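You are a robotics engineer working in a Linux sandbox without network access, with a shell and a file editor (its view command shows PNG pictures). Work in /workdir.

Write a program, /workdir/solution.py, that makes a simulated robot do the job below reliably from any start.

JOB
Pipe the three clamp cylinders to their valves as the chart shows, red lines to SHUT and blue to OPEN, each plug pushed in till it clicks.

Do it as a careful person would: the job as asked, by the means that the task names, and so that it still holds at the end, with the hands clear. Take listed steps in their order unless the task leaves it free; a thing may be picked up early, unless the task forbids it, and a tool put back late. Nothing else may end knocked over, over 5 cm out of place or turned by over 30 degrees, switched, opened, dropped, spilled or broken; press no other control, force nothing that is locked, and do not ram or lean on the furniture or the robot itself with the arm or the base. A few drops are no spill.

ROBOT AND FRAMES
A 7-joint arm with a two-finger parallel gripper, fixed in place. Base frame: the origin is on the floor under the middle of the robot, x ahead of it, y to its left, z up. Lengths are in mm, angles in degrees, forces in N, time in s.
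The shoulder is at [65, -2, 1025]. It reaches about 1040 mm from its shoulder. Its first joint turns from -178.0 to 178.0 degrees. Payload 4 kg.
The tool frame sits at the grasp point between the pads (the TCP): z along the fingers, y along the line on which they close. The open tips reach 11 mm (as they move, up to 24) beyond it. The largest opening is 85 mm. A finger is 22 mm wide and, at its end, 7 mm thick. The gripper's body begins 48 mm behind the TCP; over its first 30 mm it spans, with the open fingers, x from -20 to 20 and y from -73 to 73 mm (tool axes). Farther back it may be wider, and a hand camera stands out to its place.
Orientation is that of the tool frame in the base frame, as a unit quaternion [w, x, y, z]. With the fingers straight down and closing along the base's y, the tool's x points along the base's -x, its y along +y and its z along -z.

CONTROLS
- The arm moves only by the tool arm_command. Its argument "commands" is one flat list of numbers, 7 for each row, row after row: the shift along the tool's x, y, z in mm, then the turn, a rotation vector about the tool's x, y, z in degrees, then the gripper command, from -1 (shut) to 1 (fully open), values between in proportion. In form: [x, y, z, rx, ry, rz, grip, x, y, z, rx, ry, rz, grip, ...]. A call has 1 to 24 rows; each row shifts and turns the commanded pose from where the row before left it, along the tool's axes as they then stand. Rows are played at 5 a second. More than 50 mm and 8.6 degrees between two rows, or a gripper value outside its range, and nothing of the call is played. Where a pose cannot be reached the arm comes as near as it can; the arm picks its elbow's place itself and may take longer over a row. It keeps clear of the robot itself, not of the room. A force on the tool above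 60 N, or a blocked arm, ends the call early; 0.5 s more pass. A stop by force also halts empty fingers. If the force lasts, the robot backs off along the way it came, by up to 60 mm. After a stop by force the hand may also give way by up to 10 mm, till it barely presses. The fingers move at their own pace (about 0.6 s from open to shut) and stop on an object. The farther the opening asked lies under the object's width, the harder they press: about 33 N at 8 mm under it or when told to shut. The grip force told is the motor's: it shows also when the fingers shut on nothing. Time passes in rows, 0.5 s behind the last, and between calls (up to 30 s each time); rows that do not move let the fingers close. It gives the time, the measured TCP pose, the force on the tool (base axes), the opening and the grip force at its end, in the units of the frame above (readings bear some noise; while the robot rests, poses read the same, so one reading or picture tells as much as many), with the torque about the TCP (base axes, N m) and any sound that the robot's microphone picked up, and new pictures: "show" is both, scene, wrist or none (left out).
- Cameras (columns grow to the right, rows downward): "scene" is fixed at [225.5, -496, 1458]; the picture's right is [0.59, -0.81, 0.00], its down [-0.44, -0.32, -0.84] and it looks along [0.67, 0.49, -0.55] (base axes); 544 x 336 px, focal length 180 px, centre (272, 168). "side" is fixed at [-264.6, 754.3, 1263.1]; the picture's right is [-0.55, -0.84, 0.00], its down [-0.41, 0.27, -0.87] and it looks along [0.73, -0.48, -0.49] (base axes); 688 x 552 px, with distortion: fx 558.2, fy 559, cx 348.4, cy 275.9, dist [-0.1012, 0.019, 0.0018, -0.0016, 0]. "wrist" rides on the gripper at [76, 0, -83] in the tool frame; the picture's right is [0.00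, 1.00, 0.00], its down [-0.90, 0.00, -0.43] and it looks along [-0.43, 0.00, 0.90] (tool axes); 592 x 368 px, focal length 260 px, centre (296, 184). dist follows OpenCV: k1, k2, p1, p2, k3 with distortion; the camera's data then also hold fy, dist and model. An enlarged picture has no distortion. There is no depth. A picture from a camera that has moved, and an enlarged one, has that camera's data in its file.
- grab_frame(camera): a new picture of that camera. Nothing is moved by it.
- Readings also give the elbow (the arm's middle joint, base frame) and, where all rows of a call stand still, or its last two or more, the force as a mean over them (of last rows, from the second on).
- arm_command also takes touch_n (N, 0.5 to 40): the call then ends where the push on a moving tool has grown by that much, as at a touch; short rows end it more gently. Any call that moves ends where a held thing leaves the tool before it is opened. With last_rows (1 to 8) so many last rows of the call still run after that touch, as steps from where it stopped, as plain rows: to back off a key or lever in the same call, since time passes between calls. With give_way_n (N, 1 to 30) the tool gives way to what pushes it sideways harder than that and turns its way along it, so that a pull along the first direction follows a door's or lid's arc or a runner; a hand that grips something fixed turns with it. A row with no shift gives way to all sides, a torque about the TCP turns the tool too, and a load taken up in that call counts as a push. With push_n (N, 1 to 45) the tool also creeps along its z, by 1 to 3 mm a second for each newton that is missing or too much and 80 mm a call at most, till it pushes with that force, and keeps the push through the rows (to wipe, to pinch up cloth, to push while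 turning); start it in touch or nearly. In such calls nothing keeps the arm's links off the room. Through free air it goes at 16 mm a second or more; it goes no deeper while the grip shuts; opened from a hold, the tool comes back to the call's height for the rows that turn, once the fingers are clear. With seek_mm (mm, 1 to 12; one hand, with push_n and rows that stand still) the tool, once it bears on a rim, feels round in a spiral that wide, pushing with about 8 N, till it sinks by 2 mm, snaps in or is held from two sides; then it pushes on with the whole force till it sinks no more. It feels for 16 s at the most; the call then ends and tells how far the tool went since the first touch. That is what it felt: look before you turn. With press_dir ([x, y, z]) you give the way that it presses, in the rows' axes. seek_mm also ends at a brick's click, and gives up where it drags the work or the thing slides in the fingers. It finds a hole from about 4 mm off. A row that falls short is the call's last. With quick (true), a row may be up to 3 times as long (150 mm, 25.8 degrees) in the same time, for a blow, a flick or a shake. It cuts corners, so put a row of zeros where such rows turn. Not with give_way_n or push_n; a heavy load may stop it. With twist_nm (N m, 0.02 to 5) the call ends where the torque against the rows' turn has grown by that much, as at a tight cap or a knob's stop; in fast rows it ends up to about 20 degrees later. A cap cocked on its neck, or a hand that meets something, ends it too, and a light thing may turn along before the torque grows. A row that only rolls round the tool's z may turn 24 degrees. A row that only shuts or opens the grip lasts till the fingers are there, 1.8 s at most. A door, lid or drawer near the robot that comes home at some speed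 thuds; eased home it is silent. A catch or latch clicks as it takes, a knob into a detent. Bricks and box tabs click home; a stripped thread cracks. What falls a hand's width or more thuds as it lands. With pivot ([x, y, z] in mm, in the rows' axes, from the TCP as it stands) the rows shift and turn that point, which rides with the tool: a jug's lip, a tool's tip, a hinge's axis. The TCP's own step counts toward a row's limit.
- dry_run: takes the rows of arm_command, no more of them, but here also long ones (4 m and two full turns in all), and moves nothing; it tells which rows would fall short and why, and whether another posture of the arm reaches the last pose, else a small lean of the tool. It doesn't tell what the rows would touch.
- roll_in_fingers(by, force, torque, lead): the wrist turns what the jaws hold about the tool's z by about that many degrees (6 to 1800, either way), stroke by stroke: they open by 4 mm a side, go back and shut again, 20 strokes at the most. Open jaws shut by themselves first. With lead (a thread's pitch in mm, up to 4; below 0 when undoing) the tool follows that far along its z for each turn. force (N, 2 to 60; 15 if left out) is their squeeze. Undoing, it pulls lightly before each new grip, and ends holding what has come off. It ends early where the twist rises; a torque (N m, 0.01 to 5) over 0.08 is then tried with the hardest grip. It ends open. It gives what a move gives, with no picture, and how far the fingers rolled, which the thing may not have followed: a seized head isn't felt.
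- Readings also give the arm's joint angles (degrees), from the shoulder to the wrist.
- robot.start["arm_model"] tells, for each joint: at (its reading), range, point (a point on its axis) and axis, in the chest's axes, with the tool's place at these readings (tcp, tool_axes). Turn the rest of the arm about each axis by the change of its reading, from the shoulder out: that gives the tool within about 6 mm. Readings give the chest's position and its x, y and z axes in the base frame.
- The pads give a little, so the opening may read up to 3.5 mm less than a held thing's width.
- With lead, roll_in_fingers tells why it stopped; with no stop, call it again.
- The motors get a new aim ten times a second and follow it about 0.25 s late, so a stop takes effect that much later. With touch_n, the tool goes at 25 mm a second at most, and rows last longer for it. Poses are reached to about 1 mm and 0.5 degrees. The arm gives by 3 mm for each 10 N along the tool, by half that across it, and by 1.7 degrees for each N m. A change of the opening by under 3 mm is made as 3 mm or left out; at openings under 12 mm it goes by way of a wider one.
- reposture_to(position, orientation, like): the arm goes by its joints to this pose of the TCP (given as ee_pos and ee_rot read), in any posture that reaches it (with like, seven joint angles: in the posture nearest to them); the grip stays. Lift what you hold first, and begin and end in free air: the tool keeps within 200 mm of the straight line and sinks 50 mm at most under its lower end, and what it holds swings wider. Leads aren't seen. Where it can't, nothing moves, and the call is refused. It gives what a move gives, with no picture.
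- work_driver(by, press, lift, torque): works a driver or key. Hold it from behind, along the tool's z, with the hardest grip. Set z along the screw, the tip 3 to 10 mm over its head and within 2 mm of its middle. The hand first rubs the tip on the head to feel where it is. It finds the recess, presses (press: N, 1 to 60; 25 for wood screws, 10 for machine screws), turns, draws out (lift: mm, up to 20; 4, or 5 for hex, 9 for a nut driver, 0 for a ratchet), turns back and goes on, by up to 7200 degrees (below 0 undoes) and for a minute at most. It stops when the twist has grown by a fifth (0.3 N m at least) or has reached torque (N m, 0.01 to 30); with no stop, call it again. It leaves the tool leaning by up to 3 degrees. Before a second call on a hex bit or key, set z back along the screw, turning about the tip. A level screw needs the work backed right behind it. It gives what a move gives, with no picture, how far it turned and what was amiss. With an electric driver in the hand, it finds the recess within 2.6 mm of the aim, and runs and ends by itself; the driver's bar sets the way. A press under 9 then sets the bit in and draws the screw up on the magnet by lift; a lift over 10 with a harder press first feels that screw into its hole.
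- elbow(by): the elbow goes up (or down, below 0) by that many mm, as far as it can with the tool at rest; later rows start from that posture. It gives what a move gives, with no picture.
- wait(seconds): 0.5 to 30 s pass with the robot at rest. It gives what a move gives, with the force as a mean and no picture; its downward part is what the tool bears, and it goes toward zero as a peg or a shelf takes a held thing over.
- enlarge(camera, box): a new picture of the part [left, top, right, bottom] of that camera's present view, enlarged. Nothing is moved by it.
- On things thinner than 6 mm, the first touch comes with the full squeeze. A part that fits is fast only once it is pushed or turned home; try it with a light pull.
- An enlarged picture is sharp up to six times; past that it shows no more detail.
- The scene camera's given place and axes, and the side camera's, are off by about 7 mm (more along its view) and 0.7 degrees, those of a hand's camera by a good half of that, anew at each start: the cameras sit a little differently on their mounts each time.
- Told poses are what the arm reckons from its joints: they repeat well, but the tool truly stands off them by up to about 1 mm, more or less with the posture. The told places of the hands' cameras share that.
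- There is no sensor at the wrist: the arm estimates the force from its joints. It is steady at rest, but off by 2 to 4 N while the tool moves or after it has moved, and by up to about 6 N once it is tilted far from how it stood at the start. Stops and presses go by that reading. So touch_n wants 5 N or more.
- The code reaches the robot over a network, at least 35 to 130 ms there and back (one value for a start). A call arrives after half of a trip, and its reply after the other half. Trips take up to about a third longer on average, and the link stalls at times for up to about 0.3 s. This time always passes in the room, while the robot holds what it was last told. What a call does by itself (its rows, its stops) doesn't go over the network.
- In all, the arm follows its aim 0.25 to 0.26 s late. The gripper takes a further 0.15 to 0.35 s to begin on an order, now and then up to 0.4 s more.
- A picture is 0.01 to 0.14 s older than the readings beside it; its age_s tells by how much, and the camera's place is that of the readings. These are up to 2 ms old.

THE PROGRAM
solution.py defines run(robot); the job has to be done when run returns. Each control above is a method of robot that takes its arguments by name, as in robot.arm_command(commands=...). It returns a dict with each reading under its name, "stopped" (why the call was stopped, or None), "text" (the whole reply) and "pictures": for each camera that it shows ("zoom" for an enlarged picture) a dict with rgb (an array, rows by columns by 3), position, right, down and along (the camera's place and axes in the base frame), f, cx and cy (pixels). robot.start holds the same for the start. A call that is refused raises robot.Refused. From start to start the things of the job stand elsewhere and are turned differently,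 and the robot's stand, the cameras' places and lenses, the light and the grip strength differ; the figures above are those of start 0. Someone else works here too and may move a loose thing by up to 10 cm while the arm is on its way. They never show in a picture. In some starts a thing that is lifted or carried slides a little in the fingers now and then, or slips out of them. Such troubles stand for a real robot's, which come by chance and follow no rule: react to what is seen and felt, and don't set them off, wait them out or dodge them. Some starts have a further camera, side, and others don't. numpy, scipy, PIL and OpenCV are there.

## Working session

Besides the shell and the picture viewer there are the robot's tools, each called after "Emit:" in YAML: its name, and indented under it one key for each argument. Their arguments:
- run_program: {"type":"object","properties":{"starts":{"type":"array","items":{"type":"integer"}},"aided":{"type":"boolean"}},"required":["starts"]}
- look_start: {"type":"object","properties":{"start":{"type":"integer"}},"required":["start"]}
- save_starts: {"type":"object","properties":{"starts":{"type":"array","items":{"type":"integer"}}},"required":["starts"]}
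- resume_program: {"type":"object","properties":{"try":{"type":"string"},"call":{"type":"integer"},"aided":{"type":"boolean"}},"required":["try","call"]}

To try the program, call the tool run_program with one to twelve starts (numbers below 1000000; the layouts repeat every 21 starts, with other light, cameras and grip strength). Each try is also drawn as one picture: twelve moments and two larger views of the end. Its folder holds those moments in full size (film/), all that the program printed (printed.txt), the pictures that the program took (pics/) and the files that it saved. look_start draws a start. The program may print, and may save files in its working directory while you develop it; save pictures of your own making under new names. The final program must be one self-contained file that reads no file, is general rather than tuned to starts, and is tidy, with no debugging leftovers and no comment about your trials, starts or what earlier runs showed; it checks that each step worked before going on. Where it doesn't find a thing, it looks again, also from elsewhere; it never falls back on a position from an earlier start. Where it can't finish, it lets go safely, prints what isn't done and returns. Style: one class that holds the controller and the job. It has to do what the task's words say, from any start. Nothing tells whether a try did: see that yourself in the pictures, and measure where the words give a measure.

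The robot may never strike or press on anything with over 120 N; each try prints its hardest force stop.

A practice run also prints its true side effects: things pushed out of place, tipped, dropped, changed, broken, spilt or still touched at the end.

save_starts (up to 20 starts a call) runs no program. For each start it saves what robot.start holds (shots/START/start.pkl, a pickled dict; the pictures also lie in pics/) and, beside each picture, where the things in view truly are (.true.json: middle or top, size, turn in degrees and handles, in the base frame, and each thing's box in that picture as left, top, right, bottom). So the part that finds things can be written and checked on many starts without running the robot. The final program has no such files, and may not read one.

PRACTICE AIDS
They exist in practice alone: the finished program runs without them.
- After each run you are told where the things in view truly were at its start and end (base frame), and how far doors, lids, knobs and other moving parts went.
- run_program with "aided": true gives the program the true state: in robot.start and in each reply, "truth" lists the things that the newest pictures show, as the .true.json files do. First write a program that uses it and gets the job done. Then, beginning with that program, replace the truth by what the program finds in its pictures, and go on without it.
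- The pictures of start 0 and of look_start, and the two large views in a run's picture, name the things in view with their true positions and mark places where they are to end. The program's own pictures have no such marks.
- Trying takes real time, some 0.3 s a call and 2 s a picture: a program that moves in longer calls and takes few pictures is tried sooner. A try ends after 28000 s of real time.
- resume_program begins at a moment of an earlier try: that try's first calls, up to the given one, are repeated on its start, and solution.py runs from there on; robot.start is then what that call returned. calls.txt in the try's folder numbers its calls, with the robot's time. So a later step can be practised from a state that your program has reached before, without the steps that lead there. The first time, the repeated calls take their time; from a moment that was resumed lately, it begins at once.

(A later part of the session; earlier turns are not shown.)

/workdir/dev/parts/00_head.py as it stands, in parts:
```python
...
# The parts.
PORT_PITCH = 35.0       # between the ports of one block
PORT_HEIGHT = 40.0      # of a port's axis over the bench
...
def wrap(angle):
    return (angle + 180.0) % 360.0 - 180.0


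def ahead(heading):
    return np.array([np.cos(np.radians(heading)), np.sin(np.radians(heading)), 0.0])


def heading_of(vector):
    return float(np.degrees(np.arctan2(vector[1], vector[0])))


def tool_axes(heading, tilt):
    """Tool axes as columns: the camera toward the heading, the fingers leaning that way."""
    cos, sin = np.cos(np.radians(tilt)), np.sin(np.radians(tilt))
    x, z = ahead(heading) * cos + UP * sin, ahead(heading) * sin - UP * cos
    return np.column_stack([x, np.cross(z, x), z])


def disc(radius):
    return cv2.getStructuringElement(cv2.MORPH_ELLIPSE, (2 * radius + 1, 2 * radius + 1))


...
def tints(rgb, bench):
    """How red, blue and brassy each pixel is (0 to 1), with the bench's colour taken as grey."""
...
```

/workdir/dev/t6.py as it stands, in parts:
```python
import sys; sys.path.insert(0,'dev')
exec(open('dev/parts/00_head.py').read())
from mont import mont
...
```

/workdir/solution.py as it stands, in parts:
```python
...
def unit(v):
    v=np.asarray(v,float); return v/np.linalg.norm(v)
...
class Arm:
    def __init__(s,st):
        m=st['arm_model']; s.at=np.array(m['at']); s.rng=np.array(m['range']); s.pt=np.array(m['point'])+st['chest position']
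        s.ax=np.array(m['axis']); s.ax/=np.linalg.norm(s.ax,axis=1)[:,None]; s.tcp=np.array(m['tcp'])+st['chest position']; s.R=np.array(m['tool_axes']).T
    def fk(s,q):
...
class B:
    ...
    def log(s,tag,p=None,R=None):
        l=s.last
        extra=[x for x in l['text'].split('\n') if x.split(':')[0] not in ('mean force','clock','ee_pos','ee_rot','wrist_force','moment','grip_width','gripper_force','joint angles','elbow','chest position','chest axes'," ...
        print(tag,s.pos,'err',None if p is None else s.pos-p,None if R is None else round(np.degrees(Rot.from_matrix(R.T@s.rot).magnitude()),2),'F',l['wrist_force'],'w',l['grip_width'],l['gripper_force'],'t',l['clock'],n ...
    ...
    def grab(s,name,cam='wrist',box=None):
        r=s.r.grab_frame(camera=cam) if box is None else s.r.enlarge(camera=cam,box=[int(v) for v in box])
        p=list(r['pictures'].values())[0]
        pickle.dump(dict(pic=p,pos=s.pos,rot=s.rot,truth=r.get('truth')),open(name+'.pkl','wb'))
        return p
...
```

```bash
cd /workdir; cat > dev/parts/10_arm.py <<'E'

class GiveUp(Exception):
    """The job cannot be carried on."""


class PipingJob:
    """The controller and the job."""

    def __init__(self, robot):
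        self.robot = robot
        self.reply = robot.start
        self.opening = 85.0
        model = robot.start["arm_model"]
        chest = np.array(robot.start["chest position"], float)
        self.joint_zero = np.array(model["at"], float)
        self.joint_range = np.array(model["range"], float)
        self.joint_points = np.array(model["point"], float) + chest
        self.joint_axes = np.array([unit(np.array(axis, float)) for axis in model["axis"]])
        self.tool_zero = np.array(model["tcp"], float) + chest, np.array(model["tool_axes"], float).T
        self.shoulder = self.joint_points[1]
        wrist = robot.start["pictures"]["wrist"]
        self.lens = Record(f=wrist["f"], centre=np.array([wrist["cx"], wrist["cy"]]),
                           size=np.array(wrist["rgb"].shape[1::-1]),
                           place=self.axes.T @ (wrist["position"] - self.position),
                           axes=self.axes.T @ np.column_stack([wrist[k] for k in ("right", "down", "along")]))
        self.mount = np.zeros(6)            # the camera's true shift and turn on its mount
        self.bench_colour = np.ones(3)
        self.bench = self.shoulder[2] - 300.0   # height of the bench: a guess until it is measured
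        self.ports = None                   # middles of the twelve bores, from left to right
        self.heading = None                 # of a plug going into a port
        self.plugs = []
        self.hoses = None

    # ------------------------------------------------------------------ the arm

    @property
    def position(self):
        return np.array(self.reply["ee_pos"], float)

    @property
    def axes(self):
        w, x, y, z = self.reply["ee_rot"]
        return Rotation.from_quat([x, y, z, w]).as_matrix()

    @property
    def force(self):
        return np.array(self.reply["wrist_force"], float)

    def posture(self, position, axes):
        """Joint angles that reach a pose with the elbow up and room to spare, or None."""
        bearing = heading_of(position - self.joint_points[0])
        joints = np.array([bearing, 35, 0, 90, 0, 50, wrap(heading_of(axes[:, 0]) - bearing)], float)
        free = [0, 1, 3, 4, 5, 6]
        for _ in range(25):
            turn, shift, points, directions = np.eye(3), np.zeros(3), [], []
            steps = Rotation.from_rotvec(self.joint_axes * np.radians(joints - self.joint_zero)[:, None])
            for step, point, axis in zip(steps.as_matrix(), self.joint_points, self.joint_axes):
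                points.append(turn @ point + shift)
                directions.append(turn @ axis)
                turn, shift = turn @ step, shift + turn @ (point - step @ point)
            tcp = turn @ self.tool_zero[0] + shift
            twist = Rotation.from_matrix(axes @ (turn @ self.tool_zero[1]).T).as_rotvec()
            error = np.r_[position - tcp, 300 * twist]
            if np.linalg.norm(error) < 0.5:
                inside = np.all(np.abs(joints - self.joint_range.mean(1)) < np.ptp(self.joint_range, axis=1) / 2 - 6)
                return joints if inside and joints[3] > 16 and joints[5] > 8 and abs(joints[4]) < 100 else None
            jacobian = np.hstack([np.cross(directions, tcp - np.array(points)), 300 * np.array(directions)]).T[:, free]
            change = np.degrees(np.linalg.solve(jacobian.T @ jacobian + 25 * np.eye(6), jacobian.T @ error))
            joints[free] += change * min(1.0, 25 / np.abs(change).max())
        return None

    def play(self, rows, **options):
        """Play rows of shift and turn at the present opening, until they end or the arm is stopped."""
        grip = float(np.clip(self.opening / 42.5 - 1, -1, 1))
        for first in range(0, len(rows), 24):
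            commands = [float(value) for row in rows[first:first + 24] for value in (*row, grip)]
            self.reply = self.robot.arm_command(commands=commands, **options)
            if self.reply["stopped"]:
                return False
        return True

    def travel(self, *poses, step=40.0, opening=None):
        """Go through free air along (position, axes) poses; tell whether the last was reached."""
        if opening is not None:
            self.opening = opening
        rows, position, axes = [], self.position, self.axes
        for goal, goal_axes in poses:
            turn = Rotation.from_matrix(axes.T @ goal_axes).as_rotvec()
            count = max(1, int(np.ceil(max(np.linalg.norm(goal - position) / step,
                                           np.degrees(np.linalg.norm(turn)) / 7.5))))
            for _ in range(count):
                rows.append([*(axes.T @ (goal - position) / count), *np.degrees(turn / count)])
                axes = axes @ Rotation.from_rotvec(turn / count).as_matrix()
            position = goal
        played = self.play(rows + [[0.0] * 6])
        askew = np.degrees(Rotation.from_matrix(self.axes.T @ axes).magnitude())
        return played and np.linalg.norm(self.position - position) < 8 and askew < 3

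    def settle(self, position, axes):
        """Go to a pose near by as exactly as the arm can."""
        for _ in range(3):
            if not self.travel((position, axes), step=20):
                return False
            if np.linalg.norm(self.position - position) < 0.7:
                break
        return True

    def shift(self, vector, step=20.0, still=1, **options):
        """Shift the commanded pose, in touch with things or not; False if the arm was stopped."""
        count = max(1, int(np.ceil(np.linalg.norm(vector) / step)))
        return self.play([[*(self.axes.T @ vector / count), 0, 0, 0]] * count + [[0.0] * 6] * still, **options)

    def set_opening(self, opening):
        self.opening = opening
        self.play([[0.0] * 6])
        return self.reply["grip_width"]

    def swing(self, position, axes):
        """Poses on the way to a pose that turn the hand the way its last joint allows."""
        base = self.joint_points[0]
        bearings = [heading_of(point - base) for point in (self.position, position)]
        headings = [heading_of(frame[:, 1]) + 90 for frame in (self.axes, axes)]
        rolls = [wrap(heading - bearing) for heading, bearing in zip(headings, bearings)]
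        turn = rolls[1] - rolls[0] + wrap(bearings[1] - bearings[0])
        tilts = [np.degrees(np.arcsin(frame[2, 0])) for frame in (self.axes, axes)]
        return [(self.position + (position - self.position) * part,
                 tool_axes(headings[0] + turn * part, tilts[0] + (tilts[1] - tilts[0]) * part))
                for part in (1 / 3, 2 / 3)] + [(position, axes)]

    def fly(self, position, axes, opening=None):
        """Take the empty hand, high over the jig, to a pose and leave the arm in an easy posture."""
        if opening is not None:
            self.opening = opening
        joints = self.posture(position, axes)
        if joints is None:
            return False
        if self.travel(*self.swing(position, axes), step=48) and \
                np.abs(joints - self.reply["joint angles"]).max() < 40:
            return True
        return self.reposture(position, axes, joints)

    def reposture(self, position, axes, joints):
        x, y, z, w = Rotation.from_matrix(axes).as_quat()
        try:
            self.reply = self.robot.reposture_to(position=[float(v) for v in position], orientation=[w, x, y, z],
                                                 like=[float(v) for v in joints])
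        except self.robot.Refused:
            return False
        return np.linalg.norm(self.position - position) < 8

E
cat > dev/parts/20_cam.py <<'E'
    # ------------------------------------------------------------------ the camera

    def camera(self, place, axes, mount=None):
        """True place and axes of the hand camera, from the told ones."""
        mount = self.mount if mount is None else mount
        return place + axes @ mount[:3], axes @ Rotation.from_rotvec(np.radians(mount[3:])).as_matrix()

    def view_of(self, picture):
        return Record(rgb=picture["rgb"], tints=tints(picture["rgb"], self.bench_colour), f=picture["f"],
                      centre=np.array([picture["cx"], picture["cy"]]) - 0.5, place=np.array(picture["position"]),
                      axes=np.column_stack([picture[k] for k in ("right", "down", "along")]))

    def project(self, view, points, mount=None):
        place, axes = self.camera(view.place, view.axes, mount)
        local = (points - place) @ axes
        return view.centre + view.f * local[..., :2] / np.maximum(local[..., 2:], 1e-3)

    def on_level(self, view, pixels, height):
        """Where the rays of these pixels meet a level plane."""
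        place, axes = self.camera(view.place, view.axes)
        rays = np.concatenate([(pixels - view.centre) / view.f, np.ones_like(pixels[..., :1])], -1) @ axes.T
        return place + rays * (height - place[2]) / rays[..., 2:]

    def look(self, points=None):
        """A new view: the whole picture, or the part that shows these points, enlarged."""
        if points is None:
            return self.view_of(self.robot.grab_frame(camera="wrist")["pictures"]["wrist"])
        now = Record(f=self.lens.f, centre=self.lens.centre, place=self.position + self.axes @ self.lens.place,
                     axes=self.axes @ self.lens.axes)
        pixels = np.clip(self.project(now, np.reshape(points, (-1, 3))), 0, self.lens.size)
        return self.enlarged(pixels.min(0), pixels.max(0))

    def enlarged(self, low, high):
        size = self.lens.size * np.clip(np.max((high - low) / self.lens.size), 1 / 6, 0.98)
        low = np.clip((low + high - size) / 2, 0, self.lens.size - size)
        reply = self.robot.enlarge(camera="wrist", box=[int(round(v)) for v in (*low, *(low + size))])
        return self.view_of(reply["pictures"]["zoom"])

    def flatten(self, view, corner, across, down, shape, image=None):
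        """The view's tints on a plane: pixel (column, row) lies at corner + column * across + row * down."""
        place, axes = self.camera(view.place, view.axes)
        lens = np.array([[view.f, 0, view.centre[0]], [0, view.f, view.centre[1]], [0, 0, 1]])
        warp = lens @ axes.T @ np.column_stack([across, down, corner - place])
        return cv2.warpPerspective(view.tints if image is None else image, warp, shape,
                                   flags=cv2.INTER_LINEAR | cv2.WARP_INVERSE_MAP)

    def camera_pose(self, place, heading, tilt=TILT):
        """The tool pose that puts the camera at a place."""
        axes = tool_axes(heading, tilt)
        return place - axes @ self.lens.place, axes

E
cat > dev/parts/30_ports.py <<'E'
    # ------------------------------------------------------------------ the ports

    def red_points(self, view):
        """Points of the bench that show red in a view."""
        rows, columns = np.nonzero(view.tints[..., 0] > 0.35)
        points = self.on_level(view, np.column_stack([columns, rows]).astype(float), self.bench)
        return points[np.linalg.norm(points - self.shoulder, axis=1) < 1100]

    def balance_colours(self, view):
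        """Take the colour around the red lines as the bench's."""
        red = (view.tints[..., 0] > 0.35).astype(np.uint8)
        around = cv2.dilate(red, disc(9)) > cv2.dilate(red, disc(4))
        if around.sum() > 1500:
            self.bench_colour = np.maximum(np.median(view.rgb[around], axis=0), 1.0)
            view.tints = tints(view.rgb, self.bench_colour)

    def collar_row(self, view):
        """The collars in a view from above: the six evenly spaced valve ports, then those in line with them."""
        count, _, stats, middles = cv2.connectedComponentsWithStats((view.tints[..., 2] > 0.4).astype(np.uint8))
        blobs = self.on_level(view, middles, self.bench + PORT_HEIGHT)
        areas = stats[:, cv2.CC_STAT_AREA] * (np.linalg.norm(blobs - view.place, axis=1) / view.f) ** 2
        keep = (areas > 45) & (areas < 700) & (np.arange(count) > 0)
        blobs, middles = blobs[keep], middles[keep]
        if len(blobs) < 6:
            return None
        tree, best = cKDTree(blobs), None
        for first, last in combinations(blobs, 2):
            pitch = np.linalg.norm(last - first) / 5
            if 0.6 < pitch / PORT_PITCH < 1.6:
                gaps, found = tree.query(np.linspace(first, last, 6))
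                if gaps.max() < 0.12 * pitch and (best is None or gaps.sum() < best[0]):
                    best = gaps.sum(), found, pitch
        if best is None:
            return None
        _, found, pitch = best
        height = view.place[2] - (view.place[2] - self.bench - PORT_HEIGHT) * PORT_PITCH / pitch
        blobs = self.on_level(view, middles, height)
        right = unit(blobs[found[-1]] - blobs[found[0]])
        if np.cross(UP, right) @ (blobs[found[0]] - self.joint_points[0]) < 0:
            right, found = -right, found[::-1]
        along, aside = (blobs - blobs[found[-1]]) @ right, (blobs - blobs[found[-1]]) @ np.cross(UP, right)
        others = [i for i in np.argsort(along) if 50 < along[i] < 550 and abs(aside[i]) < 30 + 0.05 * along[i]]
        pairs = [pair for pair in zip(others, others[1:]) if abs(along[pair[1]] - along[pair[0]] - PORT_PITCH) < 6]
        return blobs[[*found, *(i for pair in pairs for i in pair)]]

    def find_jig(self):
        """Look down on the bench, first where red was seen and then all round, until twelve ports show."""
        base = self.joint_points[0]
        seen = np.vstack([self.red_points(self.view_of(self.robot.start["pictures"][name]))
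                          for name in ("scene", "wrist") if name in self.robot.start["pictures"]])
        bearing = heading_of((np.median(seen, axis=0) if len(seen) > 20 else self.position) - base)
        height = self.shoulder[2] + 180
        self.travel((self.position + UP * max(0.0, height - 100 - self.position[2]), self.axes), opening=85.0)
        for turn in (0, 35, -35, 70, -70, 105, -105):
            heading = wrap(bearing + turn)
            place = base + ahead(heading) * 440
            for _ in range(4):
                position, axes = self.camera_pose(np.array([*place[:2], height]), heading)
                joints = self.posture(position, axes)
                if joints is None or not self.reposture(position, axes, joints):
                    break
                view = self.look()
                self.balance_colours(view)
                row = self.collar_row(view)
                if row is None:
                    red = self.red_points(view)
                    if len(red) < 100 or np.linalg.norm(np.median(red, axis=0)[:2] - place[:2]) < 30:
                        break
                    place = np.median(red, axis=0)
                    continue
                heading = heading_of(row[-1] - row[0]) + 90
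                self.bench = row[0, 2] - PORT_HEIGHT
                if len(row) == 12:
                    self.ports, self.heading = row, heading
                    return
                place = row[5] + ahead(heading - 90) * 80 - ahead(heading) * 170
        raise GiveUp("the twelve ports were not found")

    def bore_in(self, view, port, reach):
        """The pixel of the bore that lies within reach of a place, or None."""
        scale, half = 0.25, int((reach + 9) * 4)
        right = ahead(self.heading - 90)
        corner = port + (UP - right) * half * scale
        rim = self.project(view, port + np.array([a * right + b * UP for a in (-12, 12) for b in (-12, 12)]))
        if rim.min() < 0 or np.any(rim > self.lens.size):
            return None
        brass = self.flatten(view, corner, right * scale, -UP * scale, (2 * half + 1,) * 2)[..., 2]
        radius = np.hypot(*np.mgrid[-32:33, -32:33]) * scale
        ring, hole = (radius > 5.6) & (radius < 7.6), radius < 4.2
        match = cv2.matchTemplate(brass, np.float32(ring / ring.sum() - hole / hole.sum()), cv2.TM_CCORR)
        row, column = np.unravel_index(np.argmax(match), match.shape)
        if match[row, column] < 0.55:
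            return None
        dark = np.clip(0.8 - brass[row:row + 65, column:column + 65], 0, 0.6) * (radius < 6.6)
        rows, columns = np.mgrid[:65, :65]
        middle = np.array([column + (dark * columns).sum() / dark.sum(), row + (dark * rows).sum() / dark.sum()])
        return self.project(view, corner + (right * middle[0] - UP * middle[1]) * scale)

    def adjust(self, sightings):
        """Fit the bores' places and the camera's mount to (view, port number, pixel) sightings."""
        guess = self.ports.copy()

        def errors(values):
            mount, ports = values[:6], values[6:].reshape(12, 3)
            misses = [(self.project(view, ports[number], mount) - pixel)
                      * np.linalg.norm(ports[number] - view.place) / view.f / 0.3
                      for view, number, pixel in sightings]
            return np.concatenate([*misses, mount[:3] / 3, mount[3:] / 0.4, (ports - guess).ravel() / 30,
                                   (ports[:, 2] - ports[:, 2].mean()) / 0.3])

        fit = least_squares(errors, np.r_[self.mount, guess.ravel()], loss="soft_l1", f_scale=2.0)
        self.mount, self.ports = fit.x[:6], fit.x[6:].reshape(12, 3)
        self.bench = self.ports[:, 2].mean() - PORT_HEIGHT
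        self.heading = heading_of(self.ports[11] - self.ports[0]) + 90

    def measure_ports(self):
        """See every bore from several sides; that also calibrates the camera."""
        views, sightings = [], []
        for lift, stations in ((0, ((3, 60), (3, 0), (3, -60), (9, -60), (9, 0), (9, 60))),
                               (30, ((9, 40), (9, -40), (3, -40), (3, 40)))):
            for middle, turn in stations:
                group = self.ports[middle - 3:middle + 3]
                place = group.mean(0) + UP * (250 + lift) - ahead(self.heading) * (150 if turn else 135) \
                    - ahead(self.heading + 90) * 55 * np.sign(turn)
                for tilt in (TILT, TILT - 8) if turn else (27, 23, 19):
                    if self.fly(*self.camera_pose(place, self.heading + turn, tilt)):
                        views.append(self.look(group + np.array([-20, 20])[:, None, None] * np.ones(3)))
                        break
            for reach in (14, 4):
                sightings = [(view, number, self.bore_in(view, port, reach))
                             for view in views for number, port in enumerate(self.ports)]
                sightings = [sighting for sighting in sightings if sighting[2] is not None]
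                self.adjust(sightings)
            pitches = np.linalg.norm(self.ports[1::2] - self.ports[::2], axis=1)
            if np.bincount([number for _, number, _ in sightings], minlength=12).min() >= 2 \
                    and np.abs(pitches - PORT_PITCH).max() < 1.5:
                return
        raise GiveUp("the ports could not be measured")

E
cat > dev/build.py <<'E'
import sys,glob
src=''.join(open(f).read() for f in sorted(glob.glob('/workdir/dev/parts/*.py')))
open('/workdir/dev/clean.py','w').write(src)
if len(sys.argv)>1: src+='\n'+open(sys.argv[1]).read()
open('/workdir/solution.py','w').write(src)
E
cat > dev/h_ports.py <<'E'
import pickle
np.set_printoptions(suppress=True,precision=1,linewidth=200)
def run(robot):
    j=PipingJob(robot); log=open('log.txt','w')
    adj=j.adjust
    def adjust(s):
        adj(s); j.S=s
    j.adjust=adjust
    j.find_jig(); t0=j.reply['clock']; P0=j.ports.copy()
    j.measure_ports()
    res=[np.linalg.norm((j.project(v,j.ports[n])-p)*np.linalg.norm(j.ports[n]-v.place)/v.f) for v,n,p in j.S]
    print(t0,j.reply['clock'],len(res),np.round([np.median(res),max(res)],2),j.mount,round(j.bench,1),round(j.heading,1))
    c=(j.ports[0]+j.ports[11])/2-ahead(j.heading)*190; c[2]=j.bench+455
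    ok=j.fly(*j.camera_pose(c,j.heading)); print(ok,np.round(j.reply['joint angles']),file=log)
    V=[j.enlarged(np.array([0,0]),np.array([357,222])),j.enlarged(np.array([235,0]),np.array([592,222]))]
    D=lambda v:{k:x for k,x in vars(v).items() if k!='tints'}
    pickle.dump(dict(state={k:getattr(j,k) for k in ('mount','bench','ports','heading','bench_colour')},P0=P0,V=[D(v) for v in V],start={k:v for k,v in robot.start.items()},reply={k:v for k,v in j.reply.items() if k!='pictures'},S=[({k:x for k,x in D(v).items() if k!='rgb'},n,p) for v,n,p in j.S]),open('d.pkl','wb'))
E
python3 dev/build.py dev/h_ports.py; cat > dev/t7.py <<'E'
import sys,pickle,time; sys.path.insert(0,'dev')
exec(open('dev/clean.py').read())
np.set_printoptions(suppress=True,precision=1,linewidth=200)
for s in range(21):
    st=pickle.load(open(f'shots/{s}/start.pkl','rb')); j=PipingJob(Record(start=st))
    P=[j.red_points(j.view_of(st['pictures'][n])) for n in ('scene','wrist')]
    b=heading_of(np.median(np.vstack(P),0)-j.joint_points[0]); pl=j.joint_points[0]+ahead(b)*440; pl[2]=1205
    t=time.time(); q=j.posture(*j.camera_pose(pl,b))
    print(s,[len(p) for p in P],round(b),q,round(time.time()-t,3),end=' ')
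    if s<12:
        v=j.view_of(pickle.load(open(f'runs/010_start{s}/s0.pkl','rb'))['pic']); j.balance_colours(v); r=j.collar_row(v); print(len(r),r[0],j.bench_colour)
    else: print()
E
python3 dev/t7.py
```

```text
0 [35, 1966] 56 [56.1 -0.4  0.  98.2 -0.  67.2  0.2] 0.002 12 [382.4 555.2 779.1] [130. 126. 113.]
1 [227, 3359] 43 [42.4 -0.4  0.  98.5 -0.  66.9  0.2] 0.001 12 [445.6 486.6 788.4] [133. 127. 111.]
2 [356, 1623] 37 [36.6 -0.5  0.  98.6 -0.  66.9  0.1] 0.001 12 [452.3 345.9 796.5] [150. 144. 122.]
3 [1288, 312] 52 [51.3 -0.4  0.  98.5 -0.1 66.9  0.5] 0.001 12 [414.2 520.7 789.5] [173. 173. 151.]
4 [67, 2692] 39 [39.1 -0.4  0.  98.5 -0.1 66.9  0.3] 0.001 12 [450.8 486.7 796.4] [125. 117.  98.]
5 [388, 3636] 39 [38.9 -0.5  0.  98.6 -0.1 66.9  0.3] 0.001 12 [449.5 483.7 791.7] [135. 128. 117.]
6 [46, 3247] 40 [40.  -0.3  0.  98.5 -0.1 66.9  0.3] 0.001 12 [418.  451.8 786.9] [158. 152. 141.]
7 [80, 1248] 46 [46.1 -0.4  0.  98.4 -0.1 67.   0.3] 0.001 12 [446.8 485.5 793.2] [143. 134. 116.]
8 [48, 2863] 30 [29.7 -0.5  0.  98.6 -0.1 66.9  0.4] 0.001 12 [368.9 491.5 794.8] [110. 110. 103.]
9 [88, 3002] -44 [-43.7  -0.5   0.   98.6  -0.   66.9   0.2] 0.001 12 [ 518.  -344.3  791.8] [135. 129. 119.]
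10 [385, 3978] 27 [27.1 -0.3  0.  98.5 -0.1 66.8  0.3] 0.001 12 [378.1 416.4 802.4] [145. 133. 114.]
11 [27, 4147] 42 [42.  -0.4  0.  98.5 -0.  66.9  0.1] 0.001 12 [450.4 486.1 797.7] [148. 135. 112.]
12 [75, 4103] 40 [39.6 -0.4  0.  98.5 -0.1 66.9  0.2] 0.001 
13 [302, 2671] 19 [19.3 -0.4  0.  98.5 -0.  66.9  0.2] 0.001 
14 [432, 3217] 21 [21.3 -0.4  0.  98.5 -0.  67.   0.1] 0.001 
15 [161, 1970] -3 [-3.8 -0.4  0.  98.6 -0.1 66.8  0.4] 0.001 
16 [276, 3953] 37 [36.9 -0.5  0.  98.6 -0.1 66.9  0.2] 0.001 
17 [118, 1463] 37 [37.  -0.5  0.  98.7 -0.1 66.8  0.3] 0.001 
18 [300, 2623] 47 [46.5 -0.4  0.  98.5 -0.  66.9  0.1] 0.001 
19 [732, 3073] 46 [45.8 -0.5  0.  98.5 -0.  66.9  0.2] 0.001 
20 [291, 3985] -20 [-20.5  -0.5   0.   98.7  -0.   66.9   0.1] 0.001 
```

```bash
cd /workdir; cat > dev/t8.py <<'E'
import sys,pickle,time; sys.path.insert(0,'dev')
exec(open('dev/clean.py').read())
np.set_printoptions(suppress=True,precision=1,linewidth=200)
for s in [0,1,3,4,5,6,7,11]:
    st=pickle.load(open(f'shots/{s}/start.pkl','rb')); j=PipingJob(Record(start=st))
    L=lambda n:pickle.load(open(f'runs/010_start{s}/{n}.pkl','rb'))['pic']
    v=j.view_of(L('s0')); j.balance_colours(v); r=j.collar_row(v); j.ports=r.copy(); j.heading=heading_of(r[-1]-r[0])+90
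    views=[j.view_of(L(n)) for n in 'ABCD']
    t=time.time()
    for reach in (16,8,4):
        S=[(v,n,j.bore_in(v,p,reach)) for v in views for n,p in enumerate(j.ports)]; S=[x for x in S if x[2] is not None]
        j.adjust(S)
    res=[np.linalg.norm((j.project(v,j.ports[n])-p)*np.linalg.norm(j.ports[n]-v.place)/v.f) for v,n,p in S]
    print(s,len(S),np.round([np.median(res),max(res)],2),j.mount,round(j.bench,1),round(time.time()-t,1))
    u=ahead(j.heading); w=ahead(j.heading-90)
    print('   v',np.diff(j.ports@w),'\n   u',(j.ports-j.ports[0])@u, 'shift',((j.ports-r)@np.c_[u,w,UP])[[0,5,6,11]].ravel())
E
python3 dev/t8.py
```

```text
0 18 [0.1 0.2] [-3.1  2.9 -6.7  0.1 -0.2 -0.1] 725.6 0.5
   v [ 37.8  37.8  37.7  37.9  37.9 102.1  37.8  67.2  37.6  67.2  37.8] 
   u [ 0.  -0.1 -0.1 -0.3 -0.3 -0.3  0.3  0.2  0.   0.2  0.   0. ] shift [  7.1 -16.9 -13.5   6.9  -2.8 -13.6   7.3 -10.2 -13.5   7.7   5.7 -13.5]
1 17 [0.  0.1] [ 0.3  0.2 -1.5  0.1 -0.   0.8] 737.8 0.4
   v [ 36.3  36.3  36.3  36.4  36.4 109.7  36.2  64.5  36.3  64.7  36.4] 
   u [ 0.  -0.  -0.  -0.  -0.  -0.1 -0.2 -0.2 -0.1 -0.1 -0.   0. ] shift [  4.5  -6.  -10.6   2.2   0.7 -10.6   0.6   1.2 -10.6  -2.1   8.5 -10.6]
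3 14 [0.1 0.3] [-1.1 -1.4 -2.6 -0.   0.1  0.1] 737.8 0.4
   v [ 26.2  43.8  28.4  36.2  36.2 113.4  34.3  64.1  36.2  64.1  36.2] 
   u [ 0.   1.  -0.2  1.   1.   1.   0.1 -0.2  0.   0.2  0.   0. ] shift [  0.    0.  -11.7   1.   -4.2 -11.7   0.    0.  -11.7   0.1   5.3 -11.7]
4 17 [0.1 0.1] [-0.5 -1.  -0.2 -0.   0.1 -0.2] 748.7 0.6
   v [ 35.   35.   34.9  35.   34.8 117.7  35.   62.2  34.9  62.   35. ] 
   u [ 0.  -0.1 -0.4 -0.2 -0.3 -0.5  0.1  0.1 -0.1 -0.2 -0.1  0. ] shift [-5.  -5.2 -7.7 -4.6 -5.5 -7.7 -2.9  4.  -7.7 -1.8  5.1 -7.7]
5 15 [0.  0.1] [-2.1 -0.8 -1.5  0.  -0.1 -0.3] 734.8 0.4
   v [ 23.3  36.9  36.8  36.8  36.7 112.8  31.5  65.7  36.9  65.1  36.6] 
   u [ 0.   3.9  3.6  3.2  2.9  2.6 -3.5  1.7  1.2  0.9  0.3  0. ] shift [  0.    0.  -16.9   5.   -4.5 -16.9   0.    0.  -16.9   6.4   8.2 -16.9]
6 12 [0.1 0.1] [-2.2  2.4 -3.6 -0.1 -0.2  0.3] 734.5 0.5
   v [ 24.   36.9  37.   37.1  37.1 106.9  40.1  63.3  35.3  66.7  37.1] 
   u [0.  0.7 0.8 0.7 0.6 0.7 0.3 1.6 2.2 2.1 0.  0. ] shift [ -0.    0.  -12.4  -0.3  -3.  -12.4  -0.8  -5.4 -12.4  -2.5   5.  -12.4]
7 14 [0.  0.1] [-0.2 -2.9  1.   0.  -0.   0. ] 743.9 0.3
   v [ 29.6  35.6  35.6  35.6  35.6 112.8  36.9  63.2  35.6  63.3  32.1] 
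   u [ 0.   0.5  0.4  0.2  0.1 -0.1 -0.8 -0.9 -1.1 -1.3 -1.7  0. ] shift [ 0.   0.  -9.3 -0.3 -2.9 -9.3  0.   0.  -9.3  0.   0.  -9.3]
11 17 [0.  0.1] [-1.8 -2.4  0.7  0.1 -0.  -0.5] 751.7 0.4
   v [ 34.5  34.6  34.4  34.4  34.2 120.4  34.7  61.6  34.5  61.1  34.3] 
   u [ 0.   0.  -0.  -0.1 -0.1 -0.1  0.4  0.3  0.2  0.2  0.   0. ] shift [-6.5 -5.3 -6.  -5.3 -8.3 -6.  -3.7  3.7 -6.  -1.6  2.7 -6. ]
```

```bash
cd /workdir; python3 - <<'E'
import re
p='dev/parts/00_head.py'; s=open(p).read(); s=s.replace('PORT_PITCH = 35.0','PORT_PITCH = 36.0'); open(p,'w').write(s)
p='dev/parts/30_ports.py'; s=open(p).read()
s=s.replace("""            return np.concatenate([*misses, mount[:3] / 3, mount[3:] / 0.4, (ports - guess).ravel() / 30,
                                   (ports[:, 2] - ports[:, 2].mean()) / 0.3])""","""            pitches = np.linalg.norm(ports[1::2] - ports[::2], axis=1)
            return np.concatenate([*misses, mount[:3] / 3, mount[3:] / 0.4, (ports - guess).ravel() / 30,
                                   (ports[:, 2] - ports[:, 2].mean()) / 0.3, (pitches - PORT_PITCH) / 0.3])""")
s=s.replace("for reach in (14, 4):","for reach in (15, 8, 4):")
open(p,'w').write(s)
E
python3 dev/build.py dev/h_ports.py; python3 dev/t8.py
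```

```text
0 18 [0.  0.1] [ -2.6   1.1 -10.9   0.1  -0.2  -0.2] 739.8 0.5
   v [ 36.   36.1  36.   36.1  36.1 112.2  36.   64.   36.   64.1  36. ] 
   u [ 0.  -0.1 -0.1 -0.2 -0.2 -0.2  0.2  0.1 -0.   0.1  0.   0. ] shift [-5.1 -6.  12.4 -5.1 -5.7 12.4 -4.8 -6.1 12.4 -4.2 -8.4 12.4]
1 17 [0.  0.1] [ 0.7 -0.2 -2.3  0.1 -0.1  0.8] 740.3 0.4
   v [ 36.   36.   36.   36.1  36.  111.5  36.   63.9  36.   64.1  36. ] 
   u [ 0.  -0.  -0.  -0.  -0.1 -0.1 -0.1 -0.1 -0.1 -0.   0.  -0. ] shift [-1.7  2.   3.4 -4.2  2.1  3.5 -5.7  1.3  3.4 -8.6 -0.2  3.5]
3 14 [0.1 0.3] [-1.1 -1.6 -3.1  0.   0.1  0.1] 739.3 0.3
   v [ 35.7  36.2  35.8  36.   36.  113.   35.6  63.8  36.   63.8  36. ] 
   u [ 0.  -4.4  0.6 -3.5 -3.1 -2.7  3.3 -2.3 -1.4 -0.9 -0.3 -0. ] shift [ 0.2 -1.3  1.2 -4.6 -1.6  1.2  0.1 -0.9  1.2 -5.5 -2.   1.2]
4 17 [0.1 0.1] [-0.8  0.2  2.6  0.   0.1 -0.2] 740.5 0.3
   v [ 36.   36.   36.   35.9  35.9 112.   36.   64.1  35.9  63.9  36. ] 
   u [ 0.  -0.  -0.3 -0.2 -0.3 -0.4  0.1  0.1 -0.1 -0.2 -0.1  0. ] shift [-5.9 -1.  -4.6 -5.4 -1.2 -4.6 -3.8 -0.6 -4.6 -2.5  0.7 -4.6]
5 15 [0.  0.1] [-2.4 -1.5 -3.4  0.   0.  -0.3] 740.5 0.3
   v [ 35.8  36.2  36.   36.1  36.  111.7  35.9  64.3  36.1  64.   36. ] 
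   u [ 0.  -3.6 -3.4 -3.2 -2.9 -2.6  0.5 -1.5 -1.  -0.7 -0.3  0. ] shift [ 0.3 -3.1  0.3 -2.5 -2.9  0.3  0.1 -2.6  0.3 -0.8 -0.5  0.3]
6 12 [0.1 0.1] [-2.   1.4 -6.  -0.1 -0.2  0.3] 742.4 0.3
   v [ 35.3  36.   36.   36.   36.  112.6  34.9  69.3  36.   59.7  36. ] 
   u [ 0.  -7.  -6.4 -5.8 -5.3 -4.7 -3.5  5.2  7.8  8.2 -0.5 -0. ] shift [  0.5  -2.8   7.   -8.   -3.4   7.   -8.7  -3.3   7.  -10.2  -6.    7. ]
7 14 [0.  0.1] [-0.1 -2.6  1.9  0.1 -0.1  0. ] 741.0 0.3
   v [ 35.9  35.9  36.   35.9  36.  112.2  35.8  63.8  36.   63.9  35.7] 
   u [ 0.  -2.5 -2.7 -2.9 -2.9 -3.1 -0.5 -3.9 -4.  -4.2 -4.5 -0. ] shift [-0.   0.6 -0.9 -3.5  0.4 -0.9  0.  -0.5 -0.9 -0.4 -2.8 -0.9]
11 17 [0.  0.1] [-2.7 -0.7  5.   0.1  0.1 -0.4] 739.5 0.4
   v [ 36.   36.   36.   35.8  35.9 111.9  36.1  64.3  36.   63.8  36. ] 
   u [ 0.   0.  -0.  -0.1 -0.1 -0.1  0.3  0.3  0.2  0.2 -0.   0. ] shift [-5.3 -2.5 -7.1 -4.1 -2.8 -7.1 -2.6 -2.6 -7.  -0.2 -0.  -7.1]
```

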